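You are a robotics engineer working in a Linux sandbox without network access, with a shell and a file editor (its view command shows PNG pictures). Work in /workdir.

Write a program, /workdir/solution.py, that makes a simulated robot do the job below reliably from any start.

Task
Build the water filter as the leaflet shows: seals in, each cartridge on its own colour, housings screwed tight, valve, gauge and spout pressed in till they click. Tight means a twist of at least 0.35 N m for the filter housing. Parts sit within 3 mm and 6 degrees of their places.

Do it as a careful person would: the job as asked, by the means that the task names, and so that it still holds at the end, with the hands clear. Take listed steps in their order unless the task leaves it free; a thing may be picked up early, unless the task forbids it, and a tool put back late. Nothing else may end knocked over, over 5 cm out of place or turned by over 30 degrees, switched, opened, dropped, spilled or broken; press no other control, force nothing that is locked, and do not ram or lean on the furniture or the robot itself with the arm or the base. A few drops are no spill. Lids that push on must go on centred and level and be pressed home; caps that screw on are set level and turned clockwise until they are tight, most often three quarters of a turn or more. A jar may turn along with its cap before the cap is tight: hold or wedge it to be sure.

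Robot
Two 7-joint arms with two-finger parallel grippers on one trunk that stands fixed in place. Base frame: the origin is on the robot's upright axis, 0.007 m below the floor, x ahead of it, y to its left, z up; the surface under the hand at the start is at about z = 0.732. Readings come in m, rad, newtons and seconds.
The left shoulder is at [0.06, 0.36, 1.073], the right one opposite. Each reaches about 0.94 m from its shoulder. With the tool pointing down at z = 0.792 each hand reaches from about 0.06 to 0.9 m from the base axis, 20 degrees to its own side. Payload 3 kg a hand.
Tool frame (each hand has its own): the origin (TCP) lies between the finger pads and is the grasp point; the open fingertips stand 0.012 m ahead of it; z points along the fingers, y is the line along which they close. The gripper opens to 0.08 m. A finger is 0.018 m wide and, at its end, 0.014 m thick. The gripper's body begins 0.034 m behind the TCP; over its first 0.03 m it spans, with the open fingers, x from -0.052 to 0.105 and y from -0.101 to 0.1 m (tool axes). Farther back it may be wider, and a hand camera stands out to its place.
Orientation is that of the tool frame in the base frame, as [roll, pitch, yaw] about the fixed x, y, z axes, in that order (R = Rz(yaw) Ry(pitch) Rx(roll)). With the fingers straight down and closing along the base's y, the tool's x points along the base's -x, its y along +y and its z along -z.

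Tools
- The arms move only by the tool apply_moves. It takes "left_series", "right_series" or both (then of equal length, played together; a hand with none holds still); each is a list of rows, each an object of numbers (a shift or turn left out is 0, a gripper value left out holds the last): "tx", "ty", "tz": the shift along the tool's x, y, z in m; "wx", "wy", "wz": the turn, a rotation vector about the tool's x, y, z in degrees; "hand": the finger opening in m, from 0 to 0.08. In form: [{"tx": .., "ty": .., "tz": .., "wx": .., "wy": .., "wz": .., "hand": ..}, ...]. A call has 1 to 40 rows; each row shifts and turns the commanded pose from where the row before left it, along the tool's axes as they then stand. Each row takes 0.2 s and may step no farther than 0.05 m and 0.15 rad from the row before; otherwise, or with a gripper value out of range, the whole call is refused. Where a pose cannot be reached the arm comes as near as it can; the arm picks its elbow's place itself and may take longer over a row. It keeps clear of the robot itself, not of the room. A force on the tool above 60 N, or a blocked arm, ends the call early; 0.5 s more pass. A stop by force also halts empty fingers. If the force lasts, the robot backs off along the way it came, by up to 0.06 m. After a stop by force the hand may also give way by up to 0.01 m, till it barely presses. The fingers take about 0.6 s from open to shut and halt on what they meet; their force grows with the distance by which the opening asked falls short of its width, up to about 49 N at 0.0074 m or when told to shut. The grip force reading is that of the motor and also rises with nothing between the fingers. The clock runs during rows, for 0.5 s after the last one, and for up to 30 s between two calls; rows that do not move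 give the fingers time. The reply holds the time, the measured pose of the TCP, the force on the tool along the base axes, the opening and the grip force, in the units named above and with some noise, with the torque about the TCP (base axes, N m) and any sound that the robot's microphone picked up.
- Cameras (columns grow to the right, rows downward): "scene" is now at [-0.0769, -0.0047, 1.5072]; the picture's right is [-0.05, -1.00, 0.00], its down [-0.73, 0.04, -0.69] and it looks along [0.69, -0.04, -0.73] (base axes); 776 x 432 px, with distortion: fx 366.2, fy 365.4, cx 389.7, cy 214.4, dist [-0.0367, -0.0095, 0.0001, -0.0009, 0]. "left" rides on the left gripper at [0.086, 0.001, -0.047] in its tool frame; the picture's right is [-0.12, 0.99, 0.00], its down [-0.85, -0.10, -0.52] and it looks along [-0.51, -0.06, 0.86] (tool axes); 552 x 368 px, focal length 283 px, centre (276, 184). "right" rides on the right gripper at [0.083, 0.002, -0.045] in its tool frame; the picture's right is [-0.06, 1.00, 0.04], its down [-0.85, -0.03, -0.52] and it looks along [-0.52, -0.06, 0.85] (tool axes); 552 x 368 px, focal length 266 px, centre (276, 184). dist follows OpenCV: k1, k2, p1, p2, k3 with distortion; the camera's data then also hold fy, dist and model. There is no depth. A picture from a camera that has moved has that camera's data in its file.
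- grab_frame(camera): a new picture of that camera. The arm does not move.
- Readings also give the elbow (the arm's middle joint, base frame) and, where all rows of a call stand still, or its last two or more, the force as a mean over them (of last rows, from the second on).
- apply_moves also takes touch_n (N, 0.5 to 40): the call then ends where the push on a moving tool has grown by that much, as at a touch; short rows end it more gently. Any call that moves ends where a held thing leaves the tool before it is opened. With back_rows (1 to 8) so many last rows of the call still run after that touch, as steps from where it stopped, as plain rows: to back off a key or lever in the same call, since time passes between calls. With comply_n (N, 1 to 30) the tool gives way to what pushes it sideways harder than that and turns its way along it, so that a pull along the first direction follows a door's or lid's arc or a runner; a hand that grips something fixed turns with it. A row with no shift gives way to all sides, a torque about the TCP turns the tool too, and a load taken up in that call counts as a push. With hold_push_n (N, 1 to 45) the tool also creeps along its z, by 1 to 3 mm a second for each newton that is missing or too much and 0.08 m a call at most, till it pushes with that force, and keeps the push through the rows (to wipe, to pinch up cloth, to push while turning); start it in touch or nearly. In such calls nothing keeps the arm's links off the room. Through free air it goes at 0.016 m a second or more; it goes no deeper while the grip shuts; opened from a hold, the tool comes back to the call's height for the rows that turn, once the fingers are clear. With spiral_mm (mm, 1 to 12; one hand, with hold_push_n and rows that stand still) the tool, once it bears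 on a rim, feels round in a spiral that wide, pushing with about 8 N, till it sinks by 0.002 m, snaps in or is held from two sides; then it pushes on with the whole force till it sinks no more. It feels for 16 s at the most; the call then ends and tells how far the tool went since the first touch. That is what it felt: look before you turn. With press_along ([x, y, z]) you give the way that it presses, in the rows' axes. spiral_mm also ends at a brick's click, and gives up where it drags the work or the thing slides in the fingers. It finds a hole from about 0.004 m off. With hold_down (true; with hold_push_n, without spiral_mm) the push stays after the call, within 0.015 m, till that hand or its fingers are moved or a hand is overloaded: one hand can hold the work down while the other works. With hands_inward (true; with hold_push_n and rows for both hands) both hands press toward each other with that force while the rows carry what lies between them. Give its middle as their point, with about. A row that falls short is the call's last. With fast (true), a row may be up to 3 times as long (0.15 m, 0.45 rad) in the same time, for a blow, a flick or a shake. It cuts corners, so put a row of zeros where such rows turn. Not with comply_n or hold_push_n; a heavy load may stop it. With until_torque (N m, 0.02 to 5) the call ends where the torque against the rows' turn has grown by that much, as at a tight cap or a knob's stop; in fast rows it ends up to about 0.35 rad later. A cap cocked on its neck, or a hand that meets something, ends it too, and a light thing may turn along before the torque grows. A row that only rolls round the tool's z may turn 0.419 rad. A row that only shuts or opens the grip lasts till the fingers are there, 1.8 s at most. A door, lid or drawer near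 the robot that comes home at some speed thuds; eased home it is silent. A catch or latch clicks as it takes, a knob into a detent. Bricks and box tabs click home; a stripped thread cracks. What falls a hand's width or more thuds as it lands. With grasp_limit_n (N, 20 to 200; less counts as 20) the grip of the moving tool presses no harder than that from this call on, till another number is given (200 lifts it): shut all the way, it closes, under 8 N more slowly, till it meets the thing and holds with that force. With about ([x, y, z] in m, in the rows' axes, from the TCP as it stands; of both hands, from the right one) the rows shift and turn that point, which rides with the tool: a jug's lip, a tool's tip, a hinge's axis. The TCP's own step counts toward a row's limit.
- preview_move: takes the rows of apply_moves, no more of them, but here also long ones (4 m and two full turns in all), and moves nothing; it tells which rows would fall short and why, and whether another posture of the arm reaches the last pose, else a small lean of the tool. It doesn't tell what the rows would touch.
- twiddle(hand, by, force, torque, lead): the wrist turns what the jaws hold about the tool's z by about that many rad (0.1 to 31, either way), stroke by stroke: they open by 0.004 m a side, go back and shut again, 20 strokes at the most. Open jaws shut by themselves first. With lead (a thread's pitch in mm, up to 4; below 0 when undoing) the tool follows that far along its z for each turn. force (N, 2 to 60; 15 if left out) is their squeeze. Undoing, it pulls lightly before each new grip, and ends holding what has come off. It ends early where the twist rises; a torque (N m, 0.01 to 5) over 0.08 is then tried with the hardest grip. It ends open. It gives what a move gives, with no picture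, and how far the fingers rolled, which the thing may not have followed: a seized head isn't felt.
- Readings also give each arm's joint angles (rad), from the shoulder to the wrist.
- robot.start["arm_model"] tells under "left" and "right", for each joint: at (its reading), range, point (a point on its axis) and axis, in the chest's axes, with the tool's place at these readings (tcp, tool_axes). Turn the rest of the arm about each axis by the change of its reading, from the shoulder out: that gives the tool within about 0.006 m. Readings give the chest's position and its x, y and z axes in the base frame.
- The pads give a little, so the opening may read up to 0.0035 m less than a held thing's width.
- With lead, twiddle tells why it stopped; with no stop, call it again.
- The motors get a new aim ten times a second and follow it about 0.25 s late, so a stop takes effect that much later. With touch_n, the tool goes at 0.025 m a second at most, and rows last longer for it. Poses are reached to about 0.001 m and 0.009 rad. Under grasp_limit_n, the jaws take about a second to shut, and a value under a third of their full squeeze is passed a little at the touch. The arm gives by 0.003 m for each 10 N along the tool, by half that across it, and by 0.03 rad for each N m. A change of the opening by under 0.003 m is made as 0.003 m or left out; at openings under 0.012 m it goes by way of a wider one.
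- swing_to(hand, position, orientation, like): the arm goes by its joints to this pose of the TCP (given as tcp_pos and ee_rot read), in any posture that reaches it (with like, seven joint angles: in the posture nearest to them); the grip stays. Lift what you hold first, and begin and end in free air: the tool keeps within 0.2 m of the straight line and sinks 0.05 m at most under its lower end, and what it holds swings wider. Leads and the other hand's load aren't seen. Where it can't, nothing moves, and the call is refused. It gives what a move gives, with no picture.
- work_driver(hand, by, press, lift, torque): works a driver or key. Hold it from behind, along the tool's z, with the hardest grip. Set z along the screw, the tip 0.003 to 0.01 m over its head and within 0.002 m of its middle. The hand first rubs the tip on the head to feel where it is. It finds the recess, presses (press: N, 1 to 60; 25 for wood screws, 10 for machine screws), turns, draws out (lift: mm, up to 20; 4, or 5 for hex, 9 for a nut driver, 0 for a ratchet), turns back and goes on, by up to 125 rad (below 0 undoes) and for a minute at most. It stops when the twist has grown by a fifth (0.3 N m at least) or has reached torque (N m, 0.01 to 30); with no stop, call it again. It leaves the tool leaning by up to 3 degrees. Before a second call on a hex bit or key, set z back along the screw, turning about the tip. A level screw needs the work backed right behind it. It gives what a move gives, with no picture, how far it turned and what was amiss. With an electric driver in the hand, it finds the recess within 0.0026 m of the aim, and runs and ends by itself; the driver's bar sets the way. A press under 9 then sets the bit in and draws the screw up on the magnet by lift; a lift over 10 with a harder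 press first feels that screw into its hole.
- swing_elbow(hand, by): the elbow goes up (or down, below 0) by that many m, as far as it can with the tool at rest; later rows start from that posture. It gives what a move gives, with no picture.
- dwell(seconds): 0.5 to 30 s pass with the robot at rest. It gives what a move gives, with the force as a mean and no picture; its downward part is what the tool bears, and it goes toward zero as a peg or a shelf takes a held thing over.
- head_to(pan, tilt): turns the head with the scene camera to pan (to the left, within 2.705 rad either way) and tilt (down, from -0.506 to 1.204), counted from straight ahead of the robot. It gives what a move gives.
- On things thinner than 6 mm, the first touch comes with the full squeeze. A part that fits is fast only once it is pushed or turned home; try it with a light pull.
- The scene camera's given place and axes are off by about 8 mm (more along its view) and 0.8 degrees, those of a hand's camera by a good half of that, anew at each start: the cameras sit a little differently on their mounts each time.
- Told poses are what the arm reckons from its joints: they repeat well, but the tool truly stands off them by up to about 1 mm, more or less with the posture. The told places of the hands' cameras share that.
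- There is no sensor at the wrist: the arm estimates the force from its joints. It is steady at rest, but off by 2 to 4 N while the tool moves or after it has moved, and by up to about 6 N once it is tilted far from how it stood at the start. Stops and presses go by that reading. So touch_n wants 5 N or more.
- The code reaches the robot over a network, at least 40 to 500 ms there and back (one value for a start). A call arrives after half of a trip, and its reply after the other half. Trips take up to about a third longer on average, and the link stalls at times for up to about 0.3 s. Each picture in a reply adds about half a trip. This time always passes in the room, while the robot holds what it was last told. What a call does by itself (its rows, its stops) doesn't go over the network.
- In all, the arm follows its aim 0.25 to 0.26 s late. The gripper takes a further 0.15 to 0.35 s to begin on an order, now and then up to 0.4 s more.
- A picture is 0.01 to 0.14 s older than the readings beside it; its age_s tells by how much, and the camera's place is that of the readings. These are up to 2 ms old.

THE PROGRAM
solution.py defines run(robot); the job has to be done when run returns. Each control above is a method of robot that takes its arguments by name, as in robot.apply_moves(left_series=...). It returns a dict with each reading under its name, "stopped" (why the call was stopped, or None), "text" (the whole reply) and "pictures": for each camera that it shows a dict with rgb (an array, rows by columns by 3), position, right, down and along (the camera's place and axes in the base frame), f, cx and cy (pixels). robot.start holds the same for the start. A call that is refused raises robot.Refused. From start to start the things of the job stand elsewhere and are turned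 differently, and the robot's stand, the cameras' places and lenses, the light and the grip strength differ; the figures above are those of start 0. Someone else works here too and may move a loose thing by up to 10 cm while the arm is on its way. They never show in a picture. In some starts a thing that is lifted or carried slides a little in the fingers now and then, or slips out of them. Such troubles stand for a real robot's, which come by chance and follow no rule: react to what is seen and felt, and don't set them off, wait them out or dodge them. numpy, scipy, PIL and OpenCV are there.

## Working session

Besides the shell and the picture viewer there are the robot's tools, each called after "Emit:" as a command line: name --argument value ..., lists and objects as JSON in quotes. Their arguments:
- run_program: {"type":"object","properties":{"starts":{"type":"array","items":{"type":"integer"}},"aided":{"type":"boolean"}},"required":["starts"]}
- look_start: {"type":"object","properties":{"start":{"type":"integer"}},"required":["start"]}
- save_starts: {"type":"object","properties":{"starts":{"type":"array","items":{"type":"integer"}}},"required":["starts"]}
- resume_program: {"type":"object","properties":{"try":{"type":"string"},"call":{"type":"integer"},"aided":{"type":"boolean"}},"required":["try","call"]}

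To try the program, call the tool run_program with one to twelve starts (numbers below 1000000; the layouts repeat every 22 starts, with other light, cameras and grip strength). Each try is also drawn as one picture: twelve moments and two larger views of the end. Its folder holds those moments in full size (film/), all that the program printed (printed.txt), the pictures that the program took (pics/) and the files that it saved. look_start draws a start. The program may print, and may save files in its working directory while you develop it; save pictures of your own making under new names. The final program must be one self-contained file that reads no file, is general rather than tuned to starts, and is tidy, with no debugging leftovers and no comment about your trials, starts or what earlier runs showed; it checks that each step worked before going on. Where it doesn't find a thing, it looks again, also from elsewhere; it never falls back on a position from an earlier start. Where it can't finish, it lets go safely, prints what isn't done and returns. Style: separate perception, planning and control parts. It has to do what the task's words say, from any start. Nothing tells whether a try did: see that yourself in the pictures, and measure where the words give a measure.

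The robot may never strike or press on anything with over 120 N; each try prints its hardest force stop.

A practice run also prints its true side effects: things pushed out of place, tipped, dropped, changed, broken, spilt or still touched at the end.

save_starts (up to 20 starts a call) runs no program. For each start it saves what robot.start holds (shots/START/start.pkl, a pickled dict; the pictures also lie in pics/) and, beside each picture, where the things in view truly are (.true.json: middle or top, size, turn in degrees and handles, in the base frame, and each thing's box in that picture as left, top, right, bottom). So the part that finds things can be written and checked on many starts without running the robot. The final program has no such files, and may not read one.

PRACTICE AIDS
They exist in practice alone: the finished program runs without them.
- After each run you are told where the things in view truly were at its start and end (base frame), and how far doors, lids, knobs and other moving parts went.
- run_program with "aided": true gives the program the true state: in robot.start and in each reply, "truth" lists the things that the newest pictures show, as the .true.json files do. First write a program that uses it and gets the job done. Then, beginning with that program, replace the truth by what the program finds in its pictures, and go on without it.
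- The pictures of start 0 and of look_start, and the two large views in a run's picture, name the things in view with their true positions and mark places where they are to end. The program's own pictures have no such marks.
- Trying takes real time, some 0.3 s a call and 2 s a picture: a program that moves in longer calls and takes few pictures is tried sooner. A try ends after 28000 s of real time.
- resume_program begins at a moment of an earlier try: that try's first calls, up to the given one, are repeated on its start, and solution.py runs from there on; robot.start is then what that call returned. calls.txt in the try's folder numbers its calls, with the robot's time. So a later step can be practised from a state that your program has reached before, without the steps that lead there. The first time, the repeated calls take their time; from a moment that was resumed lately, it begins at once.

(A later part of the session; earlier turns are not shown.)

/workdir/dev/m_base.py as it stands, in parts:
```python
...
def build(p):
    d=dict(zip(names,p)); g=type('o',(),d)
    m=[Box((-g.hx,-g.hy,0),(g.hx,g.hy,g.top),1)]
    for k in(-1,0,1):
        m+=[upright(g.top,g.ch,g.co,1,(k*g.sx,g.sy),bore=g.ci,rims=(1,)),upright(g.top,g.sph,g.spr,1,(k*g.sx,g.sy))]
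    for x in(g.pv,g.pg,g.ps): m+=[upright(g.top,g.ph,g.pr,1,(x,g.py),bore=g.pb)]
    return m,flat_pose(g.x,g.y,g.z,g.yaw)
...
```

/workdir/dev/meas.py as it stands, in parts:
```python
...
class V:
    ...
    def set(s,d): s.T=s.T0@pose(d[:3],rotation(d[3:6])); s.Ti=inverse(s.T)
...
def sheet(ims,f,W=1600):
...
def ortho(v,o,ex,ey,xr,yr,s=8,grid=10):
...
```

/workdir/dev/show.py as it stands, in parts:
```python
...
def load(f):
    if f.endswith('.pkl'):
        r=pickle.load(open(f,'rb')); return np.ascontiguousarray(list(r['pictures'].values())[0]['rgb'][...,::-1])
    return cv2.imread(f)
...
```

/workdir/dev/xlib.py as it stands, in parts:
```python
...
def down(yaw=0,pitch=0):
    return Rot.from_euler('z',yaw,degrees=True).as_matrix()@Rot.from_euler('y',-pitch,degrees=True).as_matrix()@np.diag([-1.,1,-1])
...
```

```bash
cd /workdir && python - <<'E'
import pickle,json,numpy as np
np.set_printoptions(precision=4,suppress=True,linewidth=150)
s=pickle.load(open('shots/0/start.pkl','rb'))
print([k for k in s]); 
for h in('left','right'):
    m=s['arm_model'][h]
    for k,v in m.items(): print(h,k,np.array(v).tolist())
print({k:(v if k!='rgb' else v.shape) for k,v in s['pictures']['scene'].items()})
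print({k:(v if k!='rgb' else v.shape) for k,v in s['pictures']['left'].items()})
for n in (0,22,44,7,29,51):
    things={}
    for c in ('scene','left','right'):
        for t in json.load(open(f'shots/{n}/pics/000_{c}.true.json'))['things']: things[(t['name'],tuple(t['centre']))]=t
    print(n,' '.join(f"{nm.split()[-1][:5] if 'cartr' not in nm else nm[:3]}({c[0]:.3f},{c[1]:.3f},{c[2]:.3f} y{t['yaw']:.0f} t{t['tilt']})" for (nm,c),t in sorted(things.items())))
    for (nm,c),t in things.items():
        if 'leaf' in nm: print(t)
E
```

```text
['stopped', 'text', 't', 'left_tcp_pos', 'left_ee_rot', 'left_contact_force', 'left_ft_torque', 'left_width', 'left_grip_force', 'left_joint angles', 'left_elbow', 'right_tcp_pos', 'right_ee_rot', 'right_contact_force', 'right_ft_torque', 'right_width', 'right_grip_force', 'right_joint angles', 'right_elbow', 'chest position', 'chest axes', 'head pan, tilt', 'pictures', 'arm_model']
left at [0.20211, -0.19356, 0.11205, 2.24397, 0.02147, 1.09048, 0.29897]
left range [[-2.86234, 2.86234], [-1.72788, 1.72788], [-2.86234, 2.86234], [0.10472, 3.03687], [-2.86234, 2.86234], [-0.57596, 3.12414], [-3.64774, 2.07694]]
left point [[0.06, 0.36, 0.0], [0.06, 0.36, 0.0], [0.0005, 0.3722, 0.3101], [0.0774, 0.347, 0.3259], [0.4384, 0.2329, 0.2214], [0.4384, 0.2329, 0.2214], [0.5225, 0.207, 0.1144]]
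left axis [[0.0, 0.0, -1.0], [0.2007, 0.9797, 0.0], [0.1884, -0.0386, -0.9813], [0.307, 0.9515, 0.0215], [-0.8468, 0.2627, 0.4624], [0.2976, 0.9547, 0.0025], [-0.0004, -0.0025, 1.0]]
left slides [False, False, False, False, False, False, False]
left tcp [0.5225, 0.2072, 0.0144]
left tool_axes [[-1.0, 0.0031, -0.0004], [0.0031, 1.0, 0.0025], [0.0004, 0.0025, -1.0]]
right at [0.15499, 0.03473, 0.08587, 2.23734, -0.00349, 0.87092, 0.24312]
right range [[-2.86234, 2.86234], [-1.72788, 1.72788], [-2.86234, 2.86234], [0.10472, 3.03687], [-2.86234, 2.86234], [-0.57596, 3.12414], [-3.64774, 2.07694]]
right point [[0.06, -0.36, 0.0], [0.06, -0.36, 0.0], [0.0708, -0.3583, 0.3158], [0.1509, -0.3386, 0.313], [0.4874, -0.2554, 0.1283], [0.4874, -0.2554, 0.1283], [0.5727, -0.2342, 0.0212]]
right axis [[0.0, 0.0, 1.0], [-0.1544, 0.988, 0.0], [0.0343, 0.0054, 0.9994], [-0.2386, 0.9711, 0.003], [0.7416, 0.1842, -0.6451], [-0.2408, 0.9706, 0.0003], [-0.0013, 0.0, -1.0]]
right slides [False, False, False, False, False, False, False]
right tcp [0.5725, -0.2342, -0.0788]
right tool_axes [[-1.0, -0.0001, 0.0013], [-0.0001, 1.0, 0.0], [-0.0013, 0.0, -1.0]]
{'position': array([-0.0769, -0.0047,  1.5072]), 'right': array([-0.0536, -0.9986,  0.    ]), 'down': array([-0.7253,  0.039 , -0.6874]), 'along': array([ 0.6864, -0.0369, -0.7263]), 'f': 366.2, 'cx': 389.7, 'cy': 214.4, 'fy': 365.4, 'dist': array([-0.0367, -0.0095,  0.0001, -0.0009,  0.    ]), 'model': 'radial', 'age_s': 0.091, 'rgb': (432, 776, 3)}
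{'position': array([0.4368, 0.2084, 1.1348]), 'right': array([0.123 , 0.9924, 0.004 ]), 'down': array([ 0.8513, -0.1075,  0.5135]), 'along': array([ 0.5101, -0.0597, -0.8581]), 'f': 282.7, 'cx': 276.0, 'cy': 184.0, 'age_s': 0.1, 'rgb': (368, 552, 3)}
0 bla(0.565,0.253,0.782 y-127 t0) cup(0.647,0.375,0.749 y15 t0) base(0.551,0.109,0.757 y156 t0) housi(0.576,-0.221,0.761 y-19 t90) housi(0.695,-0.127,0.761 y43 t90) housi(0.781,-0.416,0.761 y54 t90) block(0.729,-0.245,0.743 y-107 t0) valve(0.682,-0.309,0.740 y-130 t90) ora(0.701,0.247,0.782 y111 t0) gauge(0.496,-0.075,0.745 y140 t66) seal(0.815,0.125,0.748 y16 t0) seal(0.828,0.041,0.748 y-172 t0) seal(0.839,-0.046,0.748 y169 t0) spout(0.788,-0.295,0.815 y-107 t3) whi(0.809,0.287,0.782 y-25 t0)
22 bla(0.565,0.253,0.782 y-127 t0) cup(0.647,0.375,0.749 y15 t0) cup(0.771,0.370,0.749 y-45 t0) base(0.551,0.109,0.757 y156 t0) housi(0.576,-0.221,0.761 y-19 t90) housi(0.695,-0.127,0.761 y43 t90) housi(0.781,-0.416,0.761 y54 t90) block(0.729,-0.245,0.743 y-107 t0) valve(0.680,-0.311,0.740 y-131 t90) ora(0.701,0.247,0.782 y111 t0) gauge(0.496,-0.075,0.745 y140 t66) seal(0.815,0.125,0.748 y16 t0) seal(0.828,0.041,0.748 y-172 t0) seal(0.839,-0.046,0.748 y169 t0) spout(0.788,-0.295,0.815 y-107 t3) whi(0.809,0.287,0.782 y-25 t0)
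44 bla(0.565,0.253,0.782 y-127 t0) cup(0.647,0.375,0.749 y15 t0) cup(0.771,0.370,0.749 y-45 t0) base(0.551,0.109,0.757 y156 t0) housi(0.576,-0.221,0.761 y-19 t90) housi(0.695,-0.127,0.761 y43 t90) housi(0.781,-0.416,0.761 y54 t90) block(0.729,-0.245,0.743 y-107 t0) valve(0.679,-0.311,0.740 y-128 t90) ora(0.701,0.247,0.782 y111 t0) gauge(0.501,-0.083,0.749 y-134 t92) seal(0.815,0.125,0.748 y16 t0) seal(0.828,0.041,0.748 y-172 t0) seal(0.839,-0.046,0.748 y169 t0) spout(0.788,-0.295,0.815 y-107 t3) whi(0.809,0.287,0.782 y-25 t0)
7 bla(0.811,-0.203,0.779 y144 t0) base(0.706,-0.168,0.754 y78 t0) housi(0.385,0.172,0.757 y-78 t90) housi(0.634,0.303,0.757 y99 t90) housi(0.851,-0.067,0.757 y9 t90) block(0.575,0.146,0.740 y108 t0) valve(0.739,0.105,0.737 y-90 t90) leafl(0.396,-0.145,0.862 y93 t0) ora(0.578,-0.355,0.779 y-11 t0) gauge(0.824,0.087,0.742 y-59 t66) seal(0.569,-0.102,0.745 y-11 t0) seal(0.571,-0.271,0.745 y-2 t0) seal(0.572,-0.187,0.745 y-172 t0) rest(0.569,-0.190,0.736 y91 t0) spout(0.499,0.154,0.812 y108 t3) whi(0.459,-0.430,0.779 y79 t0)
{'name': 'leaflet', 'centre': [0.396, -0.145, 0.862], 'size': [0.42, 0.193, 0.265], 'yaw': 93.0, 'tilt': 0, 'foot_top_z': [0.729, 0.994], 'box': [206, 0, 552, 77]}
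29 bla(0.811,-0.203,0.779 y144 t0) base(0.706,-0.168,0.754 y78 t0) housi(0.385,0.172,0.757 y-78 t90) housi(0.634,0.303,0.757 y99 t90) housi(0.851,-0.067,0.757 y9 t90) block(0.575,0.146,0.740 y108 t0) valve(0.741,0.107,0.737 y-88 t90) leafl(0.396,-0.145,0.862 y93 t0) ora(0.578,-0.355,0.779 y-11 t0) gauge(0.824,0.087,0.742 y-59 t66) seal(0.569,-0.102,0.745 y-11 t0) seal(0.571,-0.271,0.745 y-2 t0) seal(0.572,-0.187,0.745 y-172 t0) spout(0.499,0.154,0.812 y108 t3) cup(0.543,-0.444,0.746 y52 t0) whi(0.459,-0.430,0.779 y79 t0)
{'name': 'leaflet', 'centre': [0.396, -0.145, 0.862], 'size': [0.42, 0.193, 0.265], 'yaw': 93.0, 'tilt': 0, 'foot_top_z': [0.729, 0.994], 'box': [226, 0, 528, 23]}
51 bla(0.811,-0.204,0.779 y144 t0) cup(0.599,-0.495,0.746 y150 t0) base(0.706,-0.169,0.754 y78 t0) housi(0.385,0.172,0.757 y-78 t90) housi(0.634,0.302,0.757 y99 t90) housi(0.851,-0.067,0.757 y9 t90) valve(0.740,0.107,0.737 y-89 t90) ora(0.578,-0.355,0.779 y-11 t0) gauge(0.824,0.087,0.742 y-59 t66) seal(0.569,-0.102,0.745 y-11 t0) seal(0.571,-0.272,0.745 y-2 t0) seal(0.571,-0.187,0.745 y-172 t0) rest(0.569,-0.191,0.736 y91 t0) spout(0.499,0.153,0.812 y108 t3) cup(0.542,-0.444,0.746 y52 t0) whi(0.459,-0.430,0.779 y79 t0)
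```

```bash
cd /workdir
cat runs/005_start0/solution.py; head -30 runs/013_start18/calls.txt; python - <<'E'
import pickle,numpy as np
for n in list(range(22))+[22,29,44,51]:
    s=pickle.load(open(f'/workdir/shots/{n}/start.pkl','rb'))
    print(n,s['left_tcp_pos'],s['right_tcp_pos'],s['head pan, tilt'],[(c[0],p.get('model'),round(p['f']),p['rgb'].shape[:2]) for c,p in s['pictures'].items()],np.round(s['chest position'],3))
E
```

```text
import sys; sys.path.insert(0,'/workdir/dev')
from xlib import *
from kin0 import *
def run(robot):
    x=X(robot); arms={h:Arm(robot.start,h) for h in('left','right')}
    def swing(h,p,R,q0=None):
        q0=np.array(x.last[h+'_joint angles']) if q0 is None else np.array(q0)
        q,e=arms[h].ik(np.array(p),R,q0); q=q[0]; t=time.time(); t0=x.last['t']
        try:
            x.last=robot.swing_to(hand=h,position=[float(v) for v in p],orientation=[float(v) for v in Rot.from_matrix(R).as_euler('xyz')],like=[float(v) for v in q])
            print('swing',h,np.round(e,4),'dq',np.round(np.array(x.last[h+'_joint angles'])-q,3),'dp',np.round((pose(x.last,h)[0]-p)*1e3,1),x.last['stopped'],round(time.time()-t,1),round(x.last['t']-t0,1))
        except robot.Refused as ex: print('refused',ex)
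    def view(h,target,dist,R,name):
        cp,cR=x.cam[h]; p=np.array(target)-dist*(R@cR[:,2])-R@cp
        swing(h,p,R); x.snap(h,name)
    swing('left',[0.35,0.5,1.1],down())
    print(x.last['text'])
    B=[0.551,0.109,0.76]
    for i,(yaw,pit,d) in enumerate([(60,-25,.26),(0,0,.26),(-60,0,.26),(-110,-10,.26),(0,-30,.24),(120,-10,.26),(60,10,.26)]):
        view('right',B,d,down(yaw,pit),'Rb%d'%i)
    swing('right',[0.6,-0.2,1.08],down())
    view('right',[0.79,-0.28,0.82],0.22,down(-17,15),'spout0')
    view('right',[0.79,-0.28,0.82],0.22,down(-60,5),'spout1')
    view('right',[0.835,0.0,0.748],0.2,down(10,10),'seal0')
    swing('right',[0.4,-0.45,1.1],down())
    for i,(yaw,pit,d) in enumerate([(60,-25,.26),(0,0,.26),(-60,0,.26),(-110,-10,.26),(0,-30,.24),(120,-10,.26),(60,10,.26)]):
        view('left',B,d,down(yaw,pit),'Lb%d'%i)
    view('left',[0.63,0.25,0.79],0.22,down(30,10),'cart0')
    swing('left',[0.5,0.25,1.15],down(-60,0))
    swing('left',[0.5,0.13,1.15],down(-90,59))
    swing('right',[0.5,-0.15,1.05],down(0,0)); x.snap('left','hand0')
    swing('right',[0.5,-0.15,1.05],down(90,0)); x.snap('left','hand1')
    x.grip('right',0.0); x.snap('left','hand2'); x.snap('right','own0')
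    swing('right',[0.5,-0.15,1.05],down(0,0))
    swing('right',[0.5,-0.15,1.05],down(-90,0)); x.snap('left','hand3')
    x.grip('right',0.04); x.snap('left','hand4'); x.snap('right','own1')
    print(robot.preview_move(right_series=[{'tz':0.1},{'tx':-0.8}]))
1 2.4 s swing_to
2 3.8 s swing_to
3 3.9 s grab_frame
4 5.5 s apply_moves
5 6.3 s apply_moves
6 8.0 s apply_moves
7 9.1 s apply_moves
8 10.1 s apply_moves
9 11.1 s apply_moves
10 12.9 s apply_moves
11 13.9 s apply_moves
12 15.1 s apply_moves
13 16.3 s apply_moves
14 17.1 s apply_moves
15 17.9 s apply_moves
16 18.7 s apply_moves
17 19.7 s apply_moves
18 21.3 s apply_moves
19 23.4 s apply_moves
20 25.8 s apply_moves
21 26.8 s apply_moves
22 28.2 s apply_moves
23 28.3 s grab_frame
24 29.6 s apply_moves
25 30.6 s apply_moves
26 31.8 s apply_moves
27 32.8 s apply_moves
28 34.0 s apply_moves
29 35.8 s apply_moves
30 36.8 s apply_moves
0 [0.5224, 0.2074, 1.0876] [0.5725, -0.2343, 0.9942] [-0.054, 0.813] [('s', 'radial', 366, (432, 776)), ('r', None, 266, (368, 552)), ('l', None, 283, (368, 552))] [-0.    -0.     1.073]
1 [0.5141, 0.2534, 0.9721] [0.6385, -0.2834, 1.0673] [0.002, 0.841] [('s', 'radial', 323, (432, 776)), ('r', None, 293, (368, 552)), ('l', None, 299, (368, 552))] [-0.    -0.     1.073]
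2 [0.4247, 0.2888, 1.0528] [0.5829, -0.107, 1.0725] [0.154, 0.815] [('s', 'radial', 296, (432, 776)), ('r', None, 264, (368, 552)), ('l', None, 298, (368, 552))] [-0.     0.     1.073]
3 [0.6741, 0.038, 1.067] [0.5026, -0.4762, 1.0419] [-0.244, 0.831] [('s', 'radial', 338, (432, 776)), ('r', None, 320, (368, 552)), ('l', None, 271, (368, 552))] [0.    0.    1.073]
4 [0.4086, 0.0406, 1.0486] [0.3628, -0.3832, 1.0269] [-0.274, 0.766] [('s', 'radial', 336, (432, 776)), ('r', None, 268, (368, 552)), ('l', None, 326, (368, 552))] [ 0.    -0.     1.073]
5 [0.5601, 0.2476, 1.0829] [0.4883, -0.2022, 1.061] [-0.108, 0.817] [('s', 'radial', 272, (432, 776)), ('r', None, 301, (368, 552)), ('l', None, 311, (368, 552))] [-0.     0.     1.073]
6 [0.4816, 0.0575, 1.0398] [0.4503, -0.3127, 1.0736] [-0.552, 0.775] [('s', 'radial', 284, (432, 776)), ('r', None, 306, (368, 552)), ('l', None, 288, (368, 552))] [-0.    -0.     1.073]
7 [0.5742, 0.0995, 1.0098] [0.4875, -0.2988, 1.0576] [-0.169, 0.901] [('s', 'radial', 387, (432, 776)), ('r', None, 270, (368, 552)), ('l', None, 310, (368, 552))] [0.    0.    1.073]
8 [0.6903, 0.1139, 1.0354] [0.5034, -0.3157, 1.0185] [-0.073, 0.878] [('s', 'radial', 338, (432, 776)), ('r', None, 313, (368, 552)), ('l', None, 318, (368, 552))] [-0.     0.     1.073]
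9 [0.5907, 0.2096, 1.0174] [0.5491, -0.2894, 1.0787] [0.031, 0.862] [('s', 'radial', 333, (432, 776)), ('r', None, 269, (368, 552)), ('l', None, 275, (368, 552))] [-0.     0.     1.073]
10 [0.4726, 0.2955, 0.9909] [0.5968, -0.2327, 1.0635] [0.049, 0.829] [('s', 'radial', 324, (432, 776)), ('r', None, 302, (368, 552)), ('l', None, 289, (368, 552))] [ 0.    -0.     1.073]
11 [0.5174, 0.2867, 0.9715] [0.5361, -0.1959, 1.0141] [-0.082, 0.871] [('s', 'radial', 319, (432, 776)), ('r', None, 284, (368, 552)), ('l', None, 297, (368, 552))] [-0.    -0.     1.073]
12 [0.5459, 0.2124, 1.0378] [0.5843, -0.2481, 1.0239] [-0.091, 0.836] [('s', 'radial', 284, (432, 776)), ('r', None, 324, (368, 552)), ('l', None, 306, (368, 552))] [-0.     0.     1.073]
13 [0.6537, 0.2018, 1.0687] [0.5399, -0.2026, 1.0108] [-0.01, 0.787] [('s', 'radial', 311, (432, 776)), ('r', None, 298, (368, 552)), ('l', None, 275, (368, 552))] [0.    0.    1.073]
14 [0.4809, 0.0557, 1.0232] [0.4798, -0.3586, 1.0548] [-0.239, 0.864] [('s', 'radial', 291, (432, 776)), ('r', None, 304, (368, 552)), ('l', None, 301, (368, 552))] [-0.    -0.     1.073]
15 [0.4755, 0.2023, 0.9922] [0.6452, -0.2567, 1.0056] [0.012, 0.846] [('s', 'radial', 317, (432, 776)), ('r', None, 290, (368, 552)), ('l', None, 259, (368, 552))] [ 0.    -0.     1.073]
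16 [0.5909, 0.1195, 0.9755] [0.5161, -0.3684, 0.9762] [-0.192, 0.915] [('s', 'radial', 287, (432, 776)), ('r', None, 323, (368, 552)), ('l', None, 324, (368, 552))] [-0.    -0.     1.073]
17 [0.4924, 0.3131, 1.0028] [0.4824, -0.0536, 0.9804] [0.199, 0.808] [('s', 'radial', 290, (432, 776)), ('r', None, 321, (368, 552)), ('l', None, 288, (368, 552))] [-0.     0.     1.073]
18 [0.5051, 0.2969, 1.0283] [0.5475, -0.1428, 0.9842] [-0.051, 0.869] [('s', 'radial', 332, (432, 776)), ('r', None, 266, (368, 552)), ('l', None, 286, (368, 552))] [0.    0.    1.073]
19 [0.5031, 0.2656, 0.971] [0.5586, -0.193, 1.0424] [0.056, 0.805] [('s', 'radial', 306, (432, 776)), ('r', None, 311, (368, 552)), ('l', None, 298, (368, 552))] [0.    0.    1.073]
20 [0.4788, 0.0794, 1.0093] [0.534, -0.3976, 1.0163] [-0.244, 0.89] [('s', 'radial', 346, (432, 776)), ('r', None, 281, (368, 552)), ('l', None, 290, (368, 552))] [ 0.    -0.     1.073]
21 [0.5133, 0.1936, 0.9756] [0.6387, -0.2645, 1.0253] [-0.119, 0.86] [('s', 'radial', 359, (432, 776)), ('r', None, 305, (368, 552)), ('l', None, 293, (368, 552))] [0.    0.    1.073]
22 [0.573, 0.1871, 1.0283] [0.6234, -0.2288, 1.0719] [0.017, 0.831] [('s', 'radial', 300, (432, 776)), ('r', None, 278, (368, 552)), ('l', None, 317, (368, 552))] [-0.    -0.     1.073]
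29 [0.6735, 0.1382, 1.0247] [0.5315, -0.3161, 1.0516] [-0.066, 0.88] [('s', 'radial', 359, (432, 776)), ('r', None, 284, (368, 552)), ('l', None, 311, (368, 552))] [0.    0.    1.073]
44 [0.6378, 0.2293, 1.0409] [0.5989, -0.2821, 1.0253] [0.028, 0.829] [('s', 'radial', 275, (432, 776)), ('r', None, 283, (368, 552)), ('l', None, 288, (368, 552))] [ 0.    -0.     1.073]
51 [0.6557, 0.175, 1.0822] [0.5626, -0.3499, 0.982] [-0.03, 0.887] [('s', 'radial', 290, (432, 776)), ('r', None, 322, (368, 552)), ('l', None, 258, (368, 552))] [-0.     0.     1.073]
```

```bash
cd /workdir && cat > dev/m_hand.py <<'E'
from meas import *
from xlib import down
cams=pickle.load(open('/workdir/dev/cams0.pkl','rb'))
ims=[]
p=np.array([.5,-.15,1.05])
for f,yaw,ax in (('hand0',0,0),('hand1',90,1),('hand3',-90,1)):
    v=V(f'/workdir/runs/005_start0/{f}.pkl'); v.set(cams['left']); R=down(yaw)
    print(f,'eye in tool',R.T@(v.T[:3,3]-p))
    ims.append(ortho(v,p,R[:,ax],R[:,2],(-130,130),(-220,25),s=2 if 0 else 3,grid=20))
sheet(ims,'/workdir/dev/a.png',W=1600)
E
cd dev && python m_hand.py
```

```text
hand0 eye in tool [-0.0016  0.3672 -0.0525]
hand1 eye in tool [-0.3673 -0.0016 -0.0525]
hand3 eye in tool [ 0.3673  0.0016 -0.0525]
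```

View /workdir/dev/a.png

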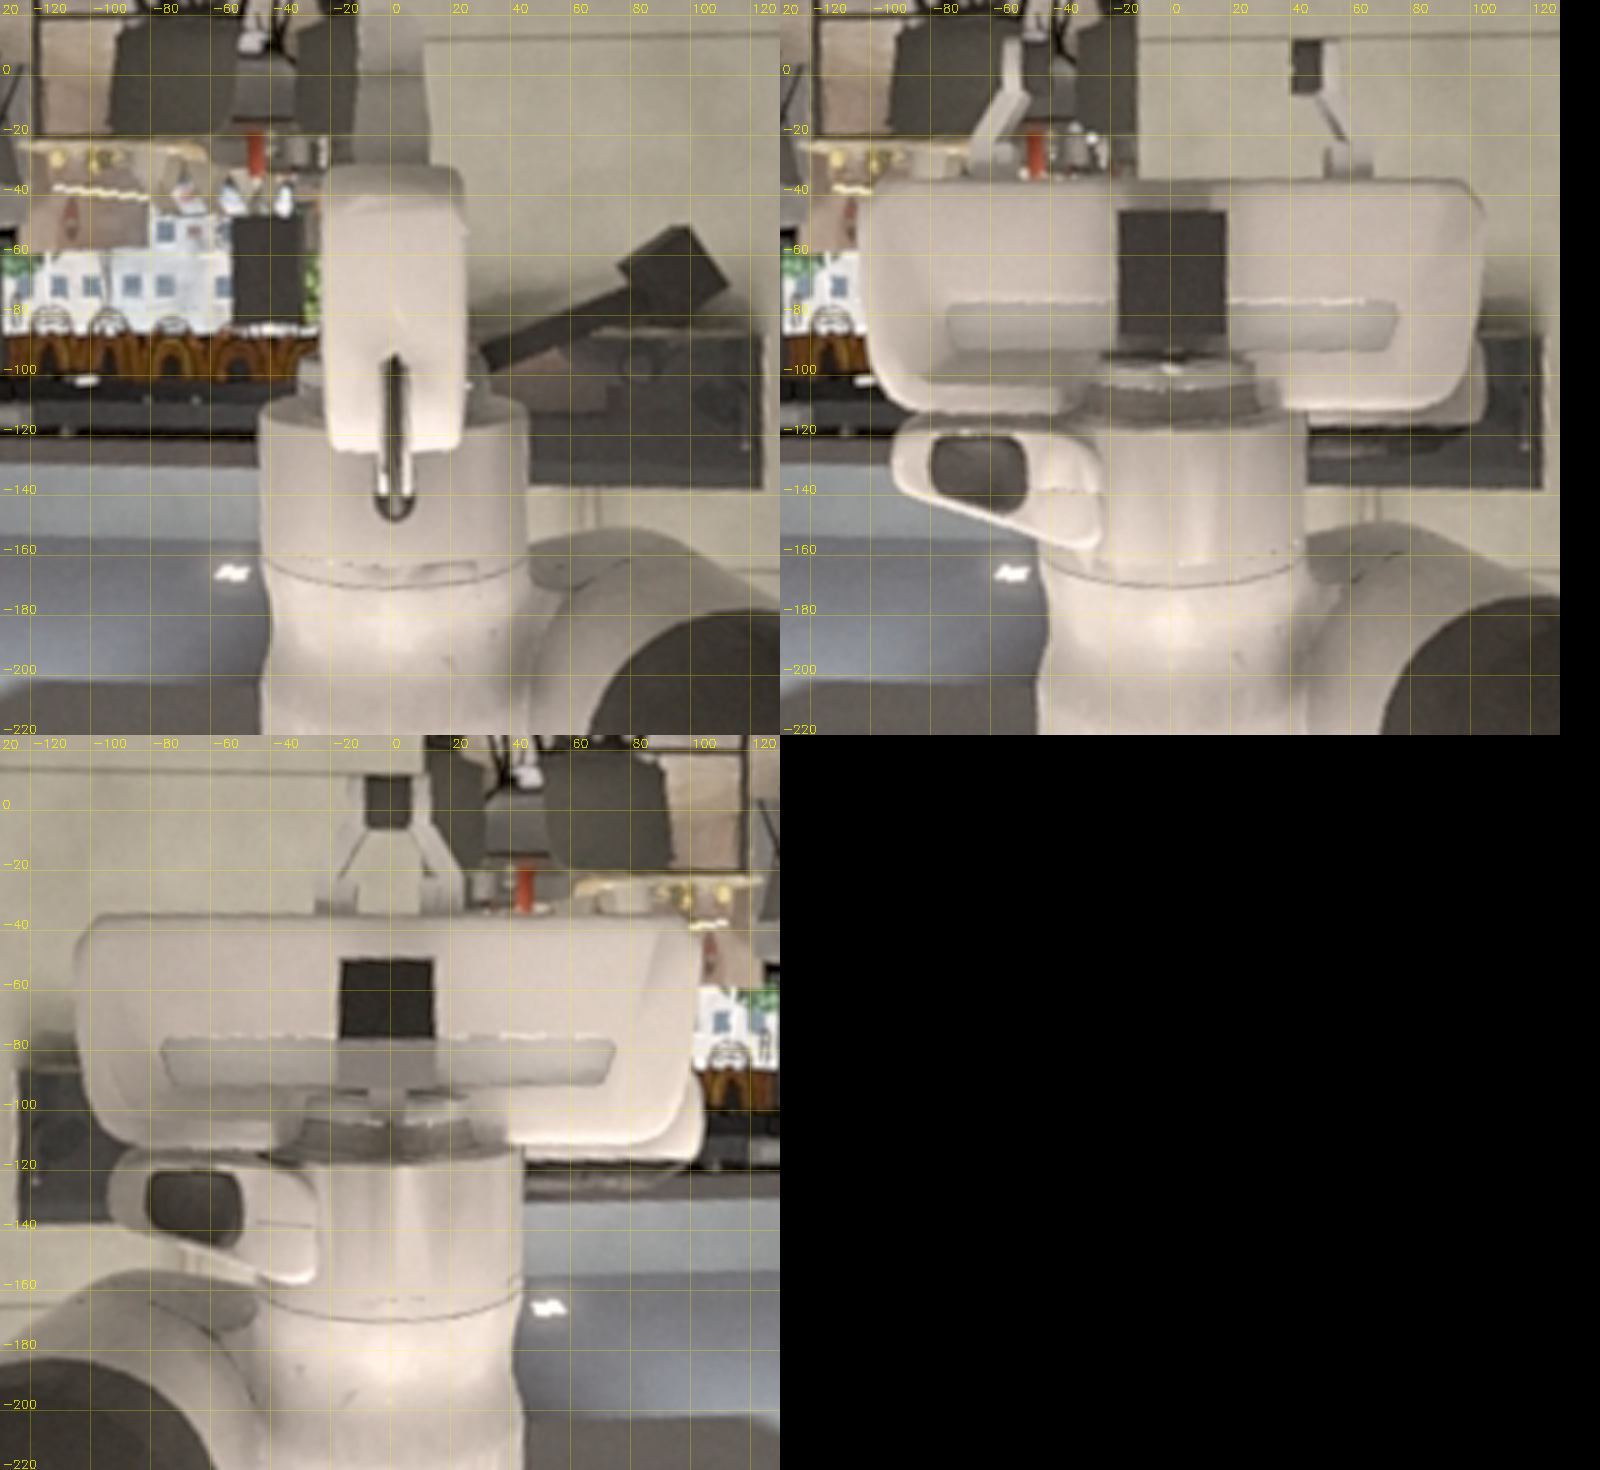

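```bash
cd /workdir && cat > src/a_geom.py <<'E'
"""Builds the water filter: seals, cartridges, housings, then valve, gauge and spout.

The file has five parts: geometry, models, perception, planning and control.
Lengths are in metres and angles in radians. A pose is a 4 x 4 matrix; most helpers also take stacks of them.
"""
import heapq
import itertools
from dataclasses import dataclass, field
from functools import cached_property

import cv2
import numpy as np
from scipy import ndimage
from scipy.spatial.transform import Rotation

# ======================================================================================
# Geometry
# ======================================================================================

EX, EY, EZ = np.eye(3)
MM = 0.001
DEG = np.pi / 180
HANDS = ("left", "right")


def mm(*values):
    return np.array(values, float) * MM


def norm(v):
    return np.sqrt(np.einsum("...i,...i", v, v))


def unit(v):
    v = np.asarray(v, float)
    return v / np.maximum(norm(v), 1e-12)[..., None]


def wrap(angle):
    return (angle + np.pi) % (2 * np.pi) - np.pi


def circle(count):
    return np.arange(count) * 2 * np.pi / count


def other(hand):
    return HANDS[1 - HANDS.index(hand)]


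def rotation(vector):
    vector = np.array(vector, float)
    return Rotation.from_rotvec(vector.reshape(-1, 3)).as_matrix().reshape(vector.shape + (3,))


def rotvec(matrix):
    return Rotation.from_matrix(np.array(matrix)).as_rotvec()


def about(axis, angles):
    """Rotation matrices about one unit axis."""
    cross = np.cross(np.eye(3), axis)
    angles = np.asarray(angles, float)[..., None, None]
    return np.eye(3) + np.sin(angles) * cross + (1 - np.cos(angles)) * (cross @ cross)


def pose(position=(0, 0, 0), axes=np.eye(3)):
    position = np.asarray(position, float)
    result = np.zeros(np.broadcast_shapes(position.shape[:-1], axes.shape[:-2]) + (4, 4))
    result[..., :3, :3], result[..., :3, 3], result[..., 3, 3] = axes, position, 1
    return result


def pose_from_axes(position, axes):
    """A pose from a position and three roughly orthogonal unit axes."""
    return pose(position, Rotation.from_matrix(np.transpose(axes)).as_matrix())


def turned(axis, angles):
    return pose(axes=about(axis, angles))


def flat_pose(x, y, z, yaw=0.0):
    return pose(np.stack(np.broadcast_arrays(x, y, z), -1), about(EZ, yaw))


def shifted(frame, offset):
    return pose(offset) @ frame


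def backed(tool, distance):
    """The tool's pose drawn back along its fingers."""
    return tool @ pose(-distance * EZ)


def place(frame):
    return frame[..., :3, 3]


def inverse(frame):
    axes = np.swapaxes(frame[..., :3, :3], -1, -2)
    return pose(-np.einsum("...ij,...j->...i", axes, place(frame)), axes)


def apply(frame, points):
    """Points carried by a pose; a stack of poses gives one set of points for each."""
    moved = np.asarray(points) @ np.swapaxes(frame[..., :3, :3], -1, -2)
    return moved + (place(frame) if frame.ndim == 2 else place(frame)[..., None, :])


def axes_along(z):
    """Right-handed axes with the given z."""
    z = unit(z)
    x = unit(np.cross(np.where(np.abs(z[..., 1:2]) < 0.9, EY, EX), z))
    return np.stack([x, np.cross(z, x), z], -1)


def heading(angle):
    return np.stack([np.cos(angle), np.sin(angle), np.zeros_like(angle)], -1)


def bearing(vector):
    return np.arctan2(vector[..., 1], vector[..., 0])


def angle_between(a, b):
    return np.arccos(np.clip(np.einsum("...i,...i", unit(a), unit(b)), -1, 1))


def angle_about(axis, u, v):
    """The turn about the axis that brings u over v."""
    return np.arctan2(np.cross(u, v) @ axis, np.einsum("...i,...i", u, v) - (u @ axis) * (v @ axis))


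def blend(a, b, share):
    """The poses that lie the given shares of the way from a to b."""
    share = np.asarray(share, float)[..., None]
    axes = rotation(share * rotvec(b[:3, :3] @ a[:3, :3].T)) @ a[:3, :3]
    return pose(place(a) + share * (place(b) - place(a)), axes)


def gap(a, b):
    """Distance and angle between two poses."""
    return norm(place(a) - place(b)), norm(rotvec(np.swapaxes(a[..., :3, :3], -1, -2) @ b[..., :3, :3]))


def slab(origin, direction, half):
    """Ray parameters at which rays enter and leave the space between -half and half."""
    direction = np.where(np.abs(direction) < 1e-12, 1e-12, direction)
    a, b = (-half - origin) / direction, (half - origin) / direction
    return np.minimum(a, b), np.maximum(a, b)


def pipe(origin, direction, radius):
    """Ray parameters at which rays enter and leave an endless cylinder round z."""
    a = np.maximum((direction[..., :2] ** 2).sum(-1), 1e-12)
    b = (origin[..., :2] * direction[..., :2]).sum(-1)
    root = b * b - a * ((origin[..., :2] ** 2).sum(-1) - radius ** 2)
    span = np.sqrt(np.maximum(root, 0))
    return np.where(root > 0, (-b - span) / a, np.inf), np.where(root > 0, (-b + span) / a, -np.inf)


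def spread(half, spacing):
    """Evenly spaced values from -half to half."""
    return np.linspace(-half, half, int(np.ceil(2 * half / spacing - 1e-9)) + 1)


def centres(half, step):
    """Middles of the equal pieces, about a step long, into which -half .. half is cut."""
    count = max(1, int(2 * half / step))
    return ((np.arange(count) + 0.5) / count * 2 - 1) * half


class Solid:
    """A simple body with its own frame and a colour's name. Balls are rows of x, y, z and radius."""

    def __init__(self, frame, colour):
        self.frame, self.local, self.colour = frame, inverse(frame), colour

    def first_hit(self, origin, direction, shrink=0.0):
        """Ray parameter of the first hit, or infinity."""
        return self.hit(apply(self.local, origin), direction @ self.local[:3, :3].T, shrink)

    def distance(self, points):
        return self.local_distance(apply(self.local, points))

    def contour(self, eye, step):
        """Points and tangents of the edges and outlines that may show from the eye."""
        points, tangents = self.local_contour(apply(self.local, eye), step)
        return apply(self.frame, points), tangents @ self.frame[:3, :3].T

    def balls(self):
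        """Balls that roughly fill the body."""
        points, radius = self.local_balls()
        return np.column_stack([apply(self.frame, points), np.full(len(points), radius)])


class Cylinder(Solid):
    def __init__(self, start, end, radius, colour, bore=0.0, rims=(-1, 1)):
        start, end = np.asarray(start, float), np.asarray(end, float)
        super().__init__(pose((start + end) / 2, axes_along(end - start)), colour)
        self.half, self.radius, self.bore, self.rims = norm(end - start) / 2, radius, bore, rims

    def hit(self, origin, direction, shrink):
        near, far = pipe(origin, direction, self.radius - shrink)
        low, high = slab(origin[..., 2], direction[..., 2], self.half - shrink)
        near, far = np.maximum(np.maximum(near, low), 0), np.minimum(far, high)
        if self.bore:
            enter, leave = pipe(origin, direction, self.bore + shrink)
            near = np.where((enter <= near) & (near < leave), leave, near)
        return np.where(near < far, near, np.inf)

    def local_distance(self, points):
        out = np.hypot(points[..., 0], points[..., 1])
        radial = np.maximum(out - self.radius, self.bore - out) if self.bore else out - self.radius
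        axial = np.abs(points[..., 2]) - self.half
        return np.hypot(np.maximum(radial, 0), np.maximum(axial, 0)) + np.minimum(np.maximum(radial, axial), 0)

    def local_contour(self, eye, step):
        points, tangents = [np.zeros((0, 3))], [np.zeros((0, 3))]
        for radius, side in itertools.product(filter(None, (self.radius, self.bore)), self.rims):
            angles = circle(max(8, int(2 * np.pi * radius / step)))
            points.append(radius * heading(angles) + side * self.half * EZ)
            tangents.append(heading(angles + np.pi / 2))
        out = np.hypot(eye[0], eye[1])
        for side in (-1, 1) if out > self.radius else ():
            edge = self.radius * heading(bearing(eye) + side * np.arccos(self.radius / out))
            points.append(edge + centres(self.half, step)[:, None] * EZ)
            tangents.append(np.tile(EZ, (len(points[-1]), 1)))
        return np.vstack(points), np.vstack(tangents)

    def local_balls(self):
        radius = min(self.radius, max(self.half, 4 * MM))
        ring = (self.radius - radius) * heading(circle(8 if self.radius > radius else 1))
        heights = spread(max(self.half - 0.6 * radius, 0), max(radius, 10 * MM))
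        return (ring + heights[:, None, None] * EZ).reshape(-1, 3), radius


class Box(Solid):
    def __init__(self, low, high, colour, frame=np.eye(4)):
        low, high = np.asarray(low, float), np.asarray(high, float)
        super().__init__(frame @ pose((low + high) / 2), colour)
        self.half = np.abs(high - low) / 2

    def hit(self, origin, direction, shrink):
        near, far = slab(origin, direction, self.half - shrink)
        near, far = np.maximum(near.max(-1), 0), far.min(-1)
        return np.where(near < far, near, np.inf)

    def local_distance(self, points):
        out = np.abs(points) - self.half
        return norm(np.maximum(out, 0)) + np.minimum(out.max(-1), 0)

    def local_contour(self, eye, step):
        points, tangents = [], []
        for axis, a, b in itertools.product(range(3), (-1, 1), (-1, 1)):
            along, first, second = np.roll(np.eye(3), -axis, axis=0)
            points.append((a * first + b * second) * self.half + centres(self.half[axis], step)[:, None] * along)
            tangents.append(np.tile(along, (len(points[-1]), 1)))
        return np.vstack(points), np.vstack(tangents)

    def local_balls(self):
        radius = self.half.min()
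        lines = [spread(half - radius, max(2 * radius, 10 * MM)) for half in self.half]
        return np.array(list(itertools.product(*lines))), radius


def carried(frame, balls):
    """Balls carried by a pose or a stack of poses."""
    points = apply(frame, balls[..., :3])
    return np.concatenate([points, np.broadcast_to(balls[..., 3:], points.shape[:-1] + (1,))], -1)


def ball_gap(a, b):
    """Least gap between two sets of balls; either may be a stack of sets."""
    square = (a[..., :3] ** 2).sum(-1)[..., None] + (b[..., :3] ** 2).sum(-1)[..., None, :]
    square -= 2 * a[..., :3] @ np.swapaxes(b[..., :3], -1, -2)
    return (np.sqrt(np.maximum(square, 0)) - a[..., 3:] - b[..., None, :, 3]).min((-1, -2))


def hidden_by_balls(eye, points, balls):
    """Tells for each point whether a ball lies between it and the eye (one eye, or one for each point)."""
    ray = points - eye
    length = norm(ray)[..., None]
    to_ball = balls[:, :3] - np.asarray(eye)[..., None, :]
    along = np.clip((to_ball @ ray[..., None])[..., 0] / length, 0, length)
    return ((to_ball ** 2).sum(-1) - 2 * along * (to_ball @ ray[..., None])[..., 0] / length + along ** 2
            < balls[:, 3] ** 2).any(-1)
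E
cat > src/b_models.py <<'E'


# ======================================================================================
# Models: the robot
# ======================================================================================

MAX_OPENING = 80 * MM


def ball_grid(xs, ys, zs, radius):
    return mm(*[(x, y, z, radius) for x in xs for y in ys for z in zs])


# In the tool's frame; the finger's y counts outward from the face of its pad.
FINGER_BALLS = np.vstack([ball_grid((-6.5, 6.5), (2.5, 11.5), (9.5, -3.5), 2.5), ball_grid((-2, 2), (7,), (4,), 7),
                          ball_grid((-3, 3), (13,), (-11,), 7), ball_grid((-3, 3), (17,), (-20, -28), 8)])
CAMERA_BALLS = mm((93, 0, -66, 25), (68, 0, -79, 11), (50, 0, -87, 11))
PALM_BALLS = np.vstack([ball_grid((-9, 9), np.linspace(-92, 92, 11), (-46,), 13),
                        ball_grid((0,), np.linspace(-80, 80, 7), (-68, -93), 26),
                        ball_grid((-42,), (-6, 6), (-55, -73), 14), ball_grid((-22, 22), (-22, 22), (-124,), 20),
                        ball_grid((0,), (-70, 70), (-133,), 27), ball_grid((0,), (0,), (-100,), 34),
                        ball_grid((0,), (0,), (-150, -180, -210, -240), 52)])
TRUNK_BALLS = np.vstack([ball_grid((0,), (-120, 120), (700, 850, 1000), 170), ball_grid((-50,), (0,), (1250, 1450), 150)])


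def finger_balls(opening):
    """Both fingers' balls in the tool's frame, for one opening or an array of them."""
    one = FINGER_BALLS + np.asarray(opening)[..., None, None] * np.array([0, 0.5, 0, 0])
    return np.concatenate([one, one * (1, -1, 1, 1)], -2)


def hand_balls(opening):
    fingers = finger_balls(opening)
    rigid = np.vstack([PALM_BALLS, CAMERA_BALLS])
    return np.concatenate([fingers, np.broadcast_to(rigid, fingers.shape[:-2] + rigid.shape)], -2)


class Arm:
    """Kinematics of one arm, as a product of turns about its joints' axes."""

    SWIVELS = np.array([0, 4, -4, 10, -10, 18, -18, 28, -28, 40, -40, 55, -55, 75, -75, 100, -100, 135, -135, 180]) * DEG
    LEVERS = np.array([0.75, 0.75, 0.5, 0.55, 0.25, 0.25, 0.12])
    STRAIGHT_ELBOW = 0.47

    def __init__(self, start, hand):
        model = start["arm_model"][hand]
        chest = pose_from_axes(start["chest position"], start["chest axes"])
        self.zero, self.limits = np.array(model["at"]), np.array(model["range"])
        self.points, self.axes = apply(chest, model["point"]), unit(np.array(model["axis"]) @ chest[:3, :3].T)
        self.zero_tool = chest @ pose_from_axes(model["tcp"], model["tool_axes"])
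        self.shoulder, elbow, wrist = self.points[[1, 3, 5]]
        forearm = self.axes[4] * np.sign(self.axes[4] @ (wrist - elbow))
        upper = self.points[2] - self.shoulder
        self.links = [(1, self.shoulder + share * upper, 0.085) for share in (0, 0.3, 0.6)]
        self.links += [(2, self.shoulder + 0.85 * upper, 0.075)]
        self.links += [(2, elbow + side * self.axes[3], 0.075) for side in (-0.055, 0.055)]
        self.links += [(3, wrist - back * forearm, 0.072) for back in (0.33, 0.28, 0.22)]
        self.links += [(4, wrist - back * forearm + side * self.axes[5], radius)
                       for back, radius in ((0.16, 0.045), (0.11, 0.04), (0.06, 0.04), (0, 0.06)) for side in (-0.075, 0.075)]
        self.links += [(5, wrist, 0.062)]

    def frames(self, joints):
        """How each link has moved from the model's posture."""
        frame, result = np.eye(4), []
        for axis, point, angle in zip(self.axes, self.points, np.moveaxis(joints - self.zero, -1, 0)):
            axes = about(axis, angle)
            frame = frame @ pose(point - axes @ point, axes)
            result.append(frame)
        return result

    def tool(self, joints):
        return self.frames(joints)[-1] @ self.zero_tool

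    def shape(self, joints):
        """The tool's pose and the balls of the links."""
        frames = self.frames(joints)
        balls = [carried(frames[link], np.array([[*point, radius]])) for link, point, radius in self.links]
        return frames[-1] @ self.zero_tool, np.concatenate(balls, -2)

    def turn_pair(self, first, u, v):
        """Both pairs of angles by which two neighbouring joints bring u onto v; NaN where there are none."""
        a, b = self.axes[first], self.axes[first + 1]
        rest = (u * u).sum(-1) - (v @ a) ** 2 - (u @ b) ** 2
        across = np.sqrt(np.where(rest > -1e-6, np.maximum(rest, 0), np.nan))[..., None] * np.cross(a, b)
        middle = (v @ a)[..., None] * a + (u @ b)[..., None] * b + np.stack([across, -across])
        return angle_about(a, middle, v), angle_about(b, u, middle)

    def solve(self, tools):
        """Postures for a stack of poses: one for each swivel of the elbow and each branch, NaN where none exists."""
        axes, points = self.axes, self.points
        moves = tools @ inverse(self.zero_tool)
        shoulder = apply(inverse(moves), self.shoulder[None])[:, 0] - points[6]
        roll = angle_about(axes[6], shoulder, points[5] - points[6])[:, None] + self.SWIVELS
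        seen = (about(axes[6], roll) @ shoulder[:, None, :, None])[..., 0] + points[6] - points[5]
        upper, fore = self.shoulder - points[3], points[5] - points[3]
        cosine = (upper @ upper + fore @ fore - (seen * seen).sum(-1)) / (2 * norm(upper) * norm(fore))
        bent = angle_about(axes[3], fore, upper)
        elbow = bent - np.sign(bent) * np.arccos(np.where(np.abs(cosine) < 1, cosine, np.nan))
        twist, bend = self.turn_pair(4, seen, about(axes[3], -elbow) @ upper - fore)
        result = np.full((2,) + twist.shape + (7,), np.nan)
        index = np.nonzero(np.isfinite(twist))
        outer = [elbow[index[1:]], twist[index], bend[index], roll[index[1:]]]
        inner = moves[index[1], :3, :3]
        for axis, angle in zip(axes[:2:-1], outer[::-1]):
            inner = inner @ about(axis, -angle)
        pan, lift = self.inner_pair(inner @ axes[2])
        swivel = angle_about(axes[2], axes[3],
                             (about(axes[1], -lift) @ about(axes[0], -pan) @ (inner @ axes[3])[..., None])[..., 0])
        result[(slice(None),) + index] = np.stack(np.broadcast_arrays(pan, lift, swivel, *outer), -1)
        middle = self.limits.mean(1)
        result = middle + wrap(result + self.zero - middle)
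        return np.moveaxis(result, 2, 0).reshape(len(tools), -1, 7)

    def inner_pair(self, upper_arm):
        return self.turn_pair(0, np.broadcast_to(self.axes[2], upper_arm.shape), upper_arm)

    def strain(self, joints):
        """How awkward postures are; infinite at the joints' limits and for a straight arm."""
        room = np.minimum(joints - self.limits[:, 0], self.limits[:, 1] - joints)
        room[..., 3] = np.minimum(room[..., 3], joints[..., 3] - self.STRAIGHT_ELBOW)
        cost = 0.2 * joints[..., 0] ** 2 + 0.25 * joints[..., 2] ** 2 + 0.12 * joints[..., 4] ** 2
        cost += 12 * (np.maximum(0.5 - room, 0) ** 2).sum(-1)
        return np.where(room.min(-1) > 0.14, cost, np.inf)

    def travel(self, a, b):
        """About how far the arm's farthest point goes between two postures."""
        return norm((a - b) * self.LEVERS)
E
cat > dev/load.py <<'E'
import glob,sys,pickle,numpy as np
np.set_printoptions(precision=4,suppress=True,linewidth=170)
for f in sorted(glob.glob('/workdir/src/[a-y]_*.py')): exec(compile(open(f).read(),f,'exec'),globals())
E
cat > dev/t_ik.py <<'E'
from load import *
import time
s=pickle.load(open('/workdir/shots/0/start.pkl','rb'))
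for h in HANDS:
    a=Arm(s,h); rng=np.random.default_rng(0)
    q=a.zero+rng.uniform(-1,1,(1000,7))*[1,.7,1,.7,1.5,.8,1.7]
    T=a.tool(q); t=time.time(); Q=a.solve(T); c=a.strain(Q); print(time.time()-t,Q.shape,np.isfinite(c).any(1).mean(),np.isfinite(c).sum(1).mean())
    i,j=np.nonzero(np.isfinite(c)); d,an=gap(a.tool(Q[i,j]),T[i]); print(np.percentile(d,[50,99,100]),np.percentile(an,[50,99,100]))
    print(Q[0,c[0].argmin()],q[0], np.nanmin(a.travel(Q,q[:,None]),1).mean())
E
cd dev && python t_ik.py
```

```text
0.07101988792419434 (1000, 80, 7) 0.995 17.368
[0.     0.0001 0.0001] [0. 0. 0.]
[-0.581  -0.264  -0.1969  1.5321  1.3768  2.1016  0.5355] [ 0.476  -0.5159 -0.806   1.5671  0.9613  1.7509  0.6615] 0.29888624704385663
0.0496523380279541 (1000, 80, 7) 0.998 17.597
[0.     0.0001 0.0001] [0. 0. 0.]
[ 0.5516 -0.3337 -0.9009  1.5666  0.8751  1.4908  0.6313] [ 0.4289 -0.2876 -0.8322  1.5605  0.9363  1.5313  0.6057] 0.2702029030837396
```

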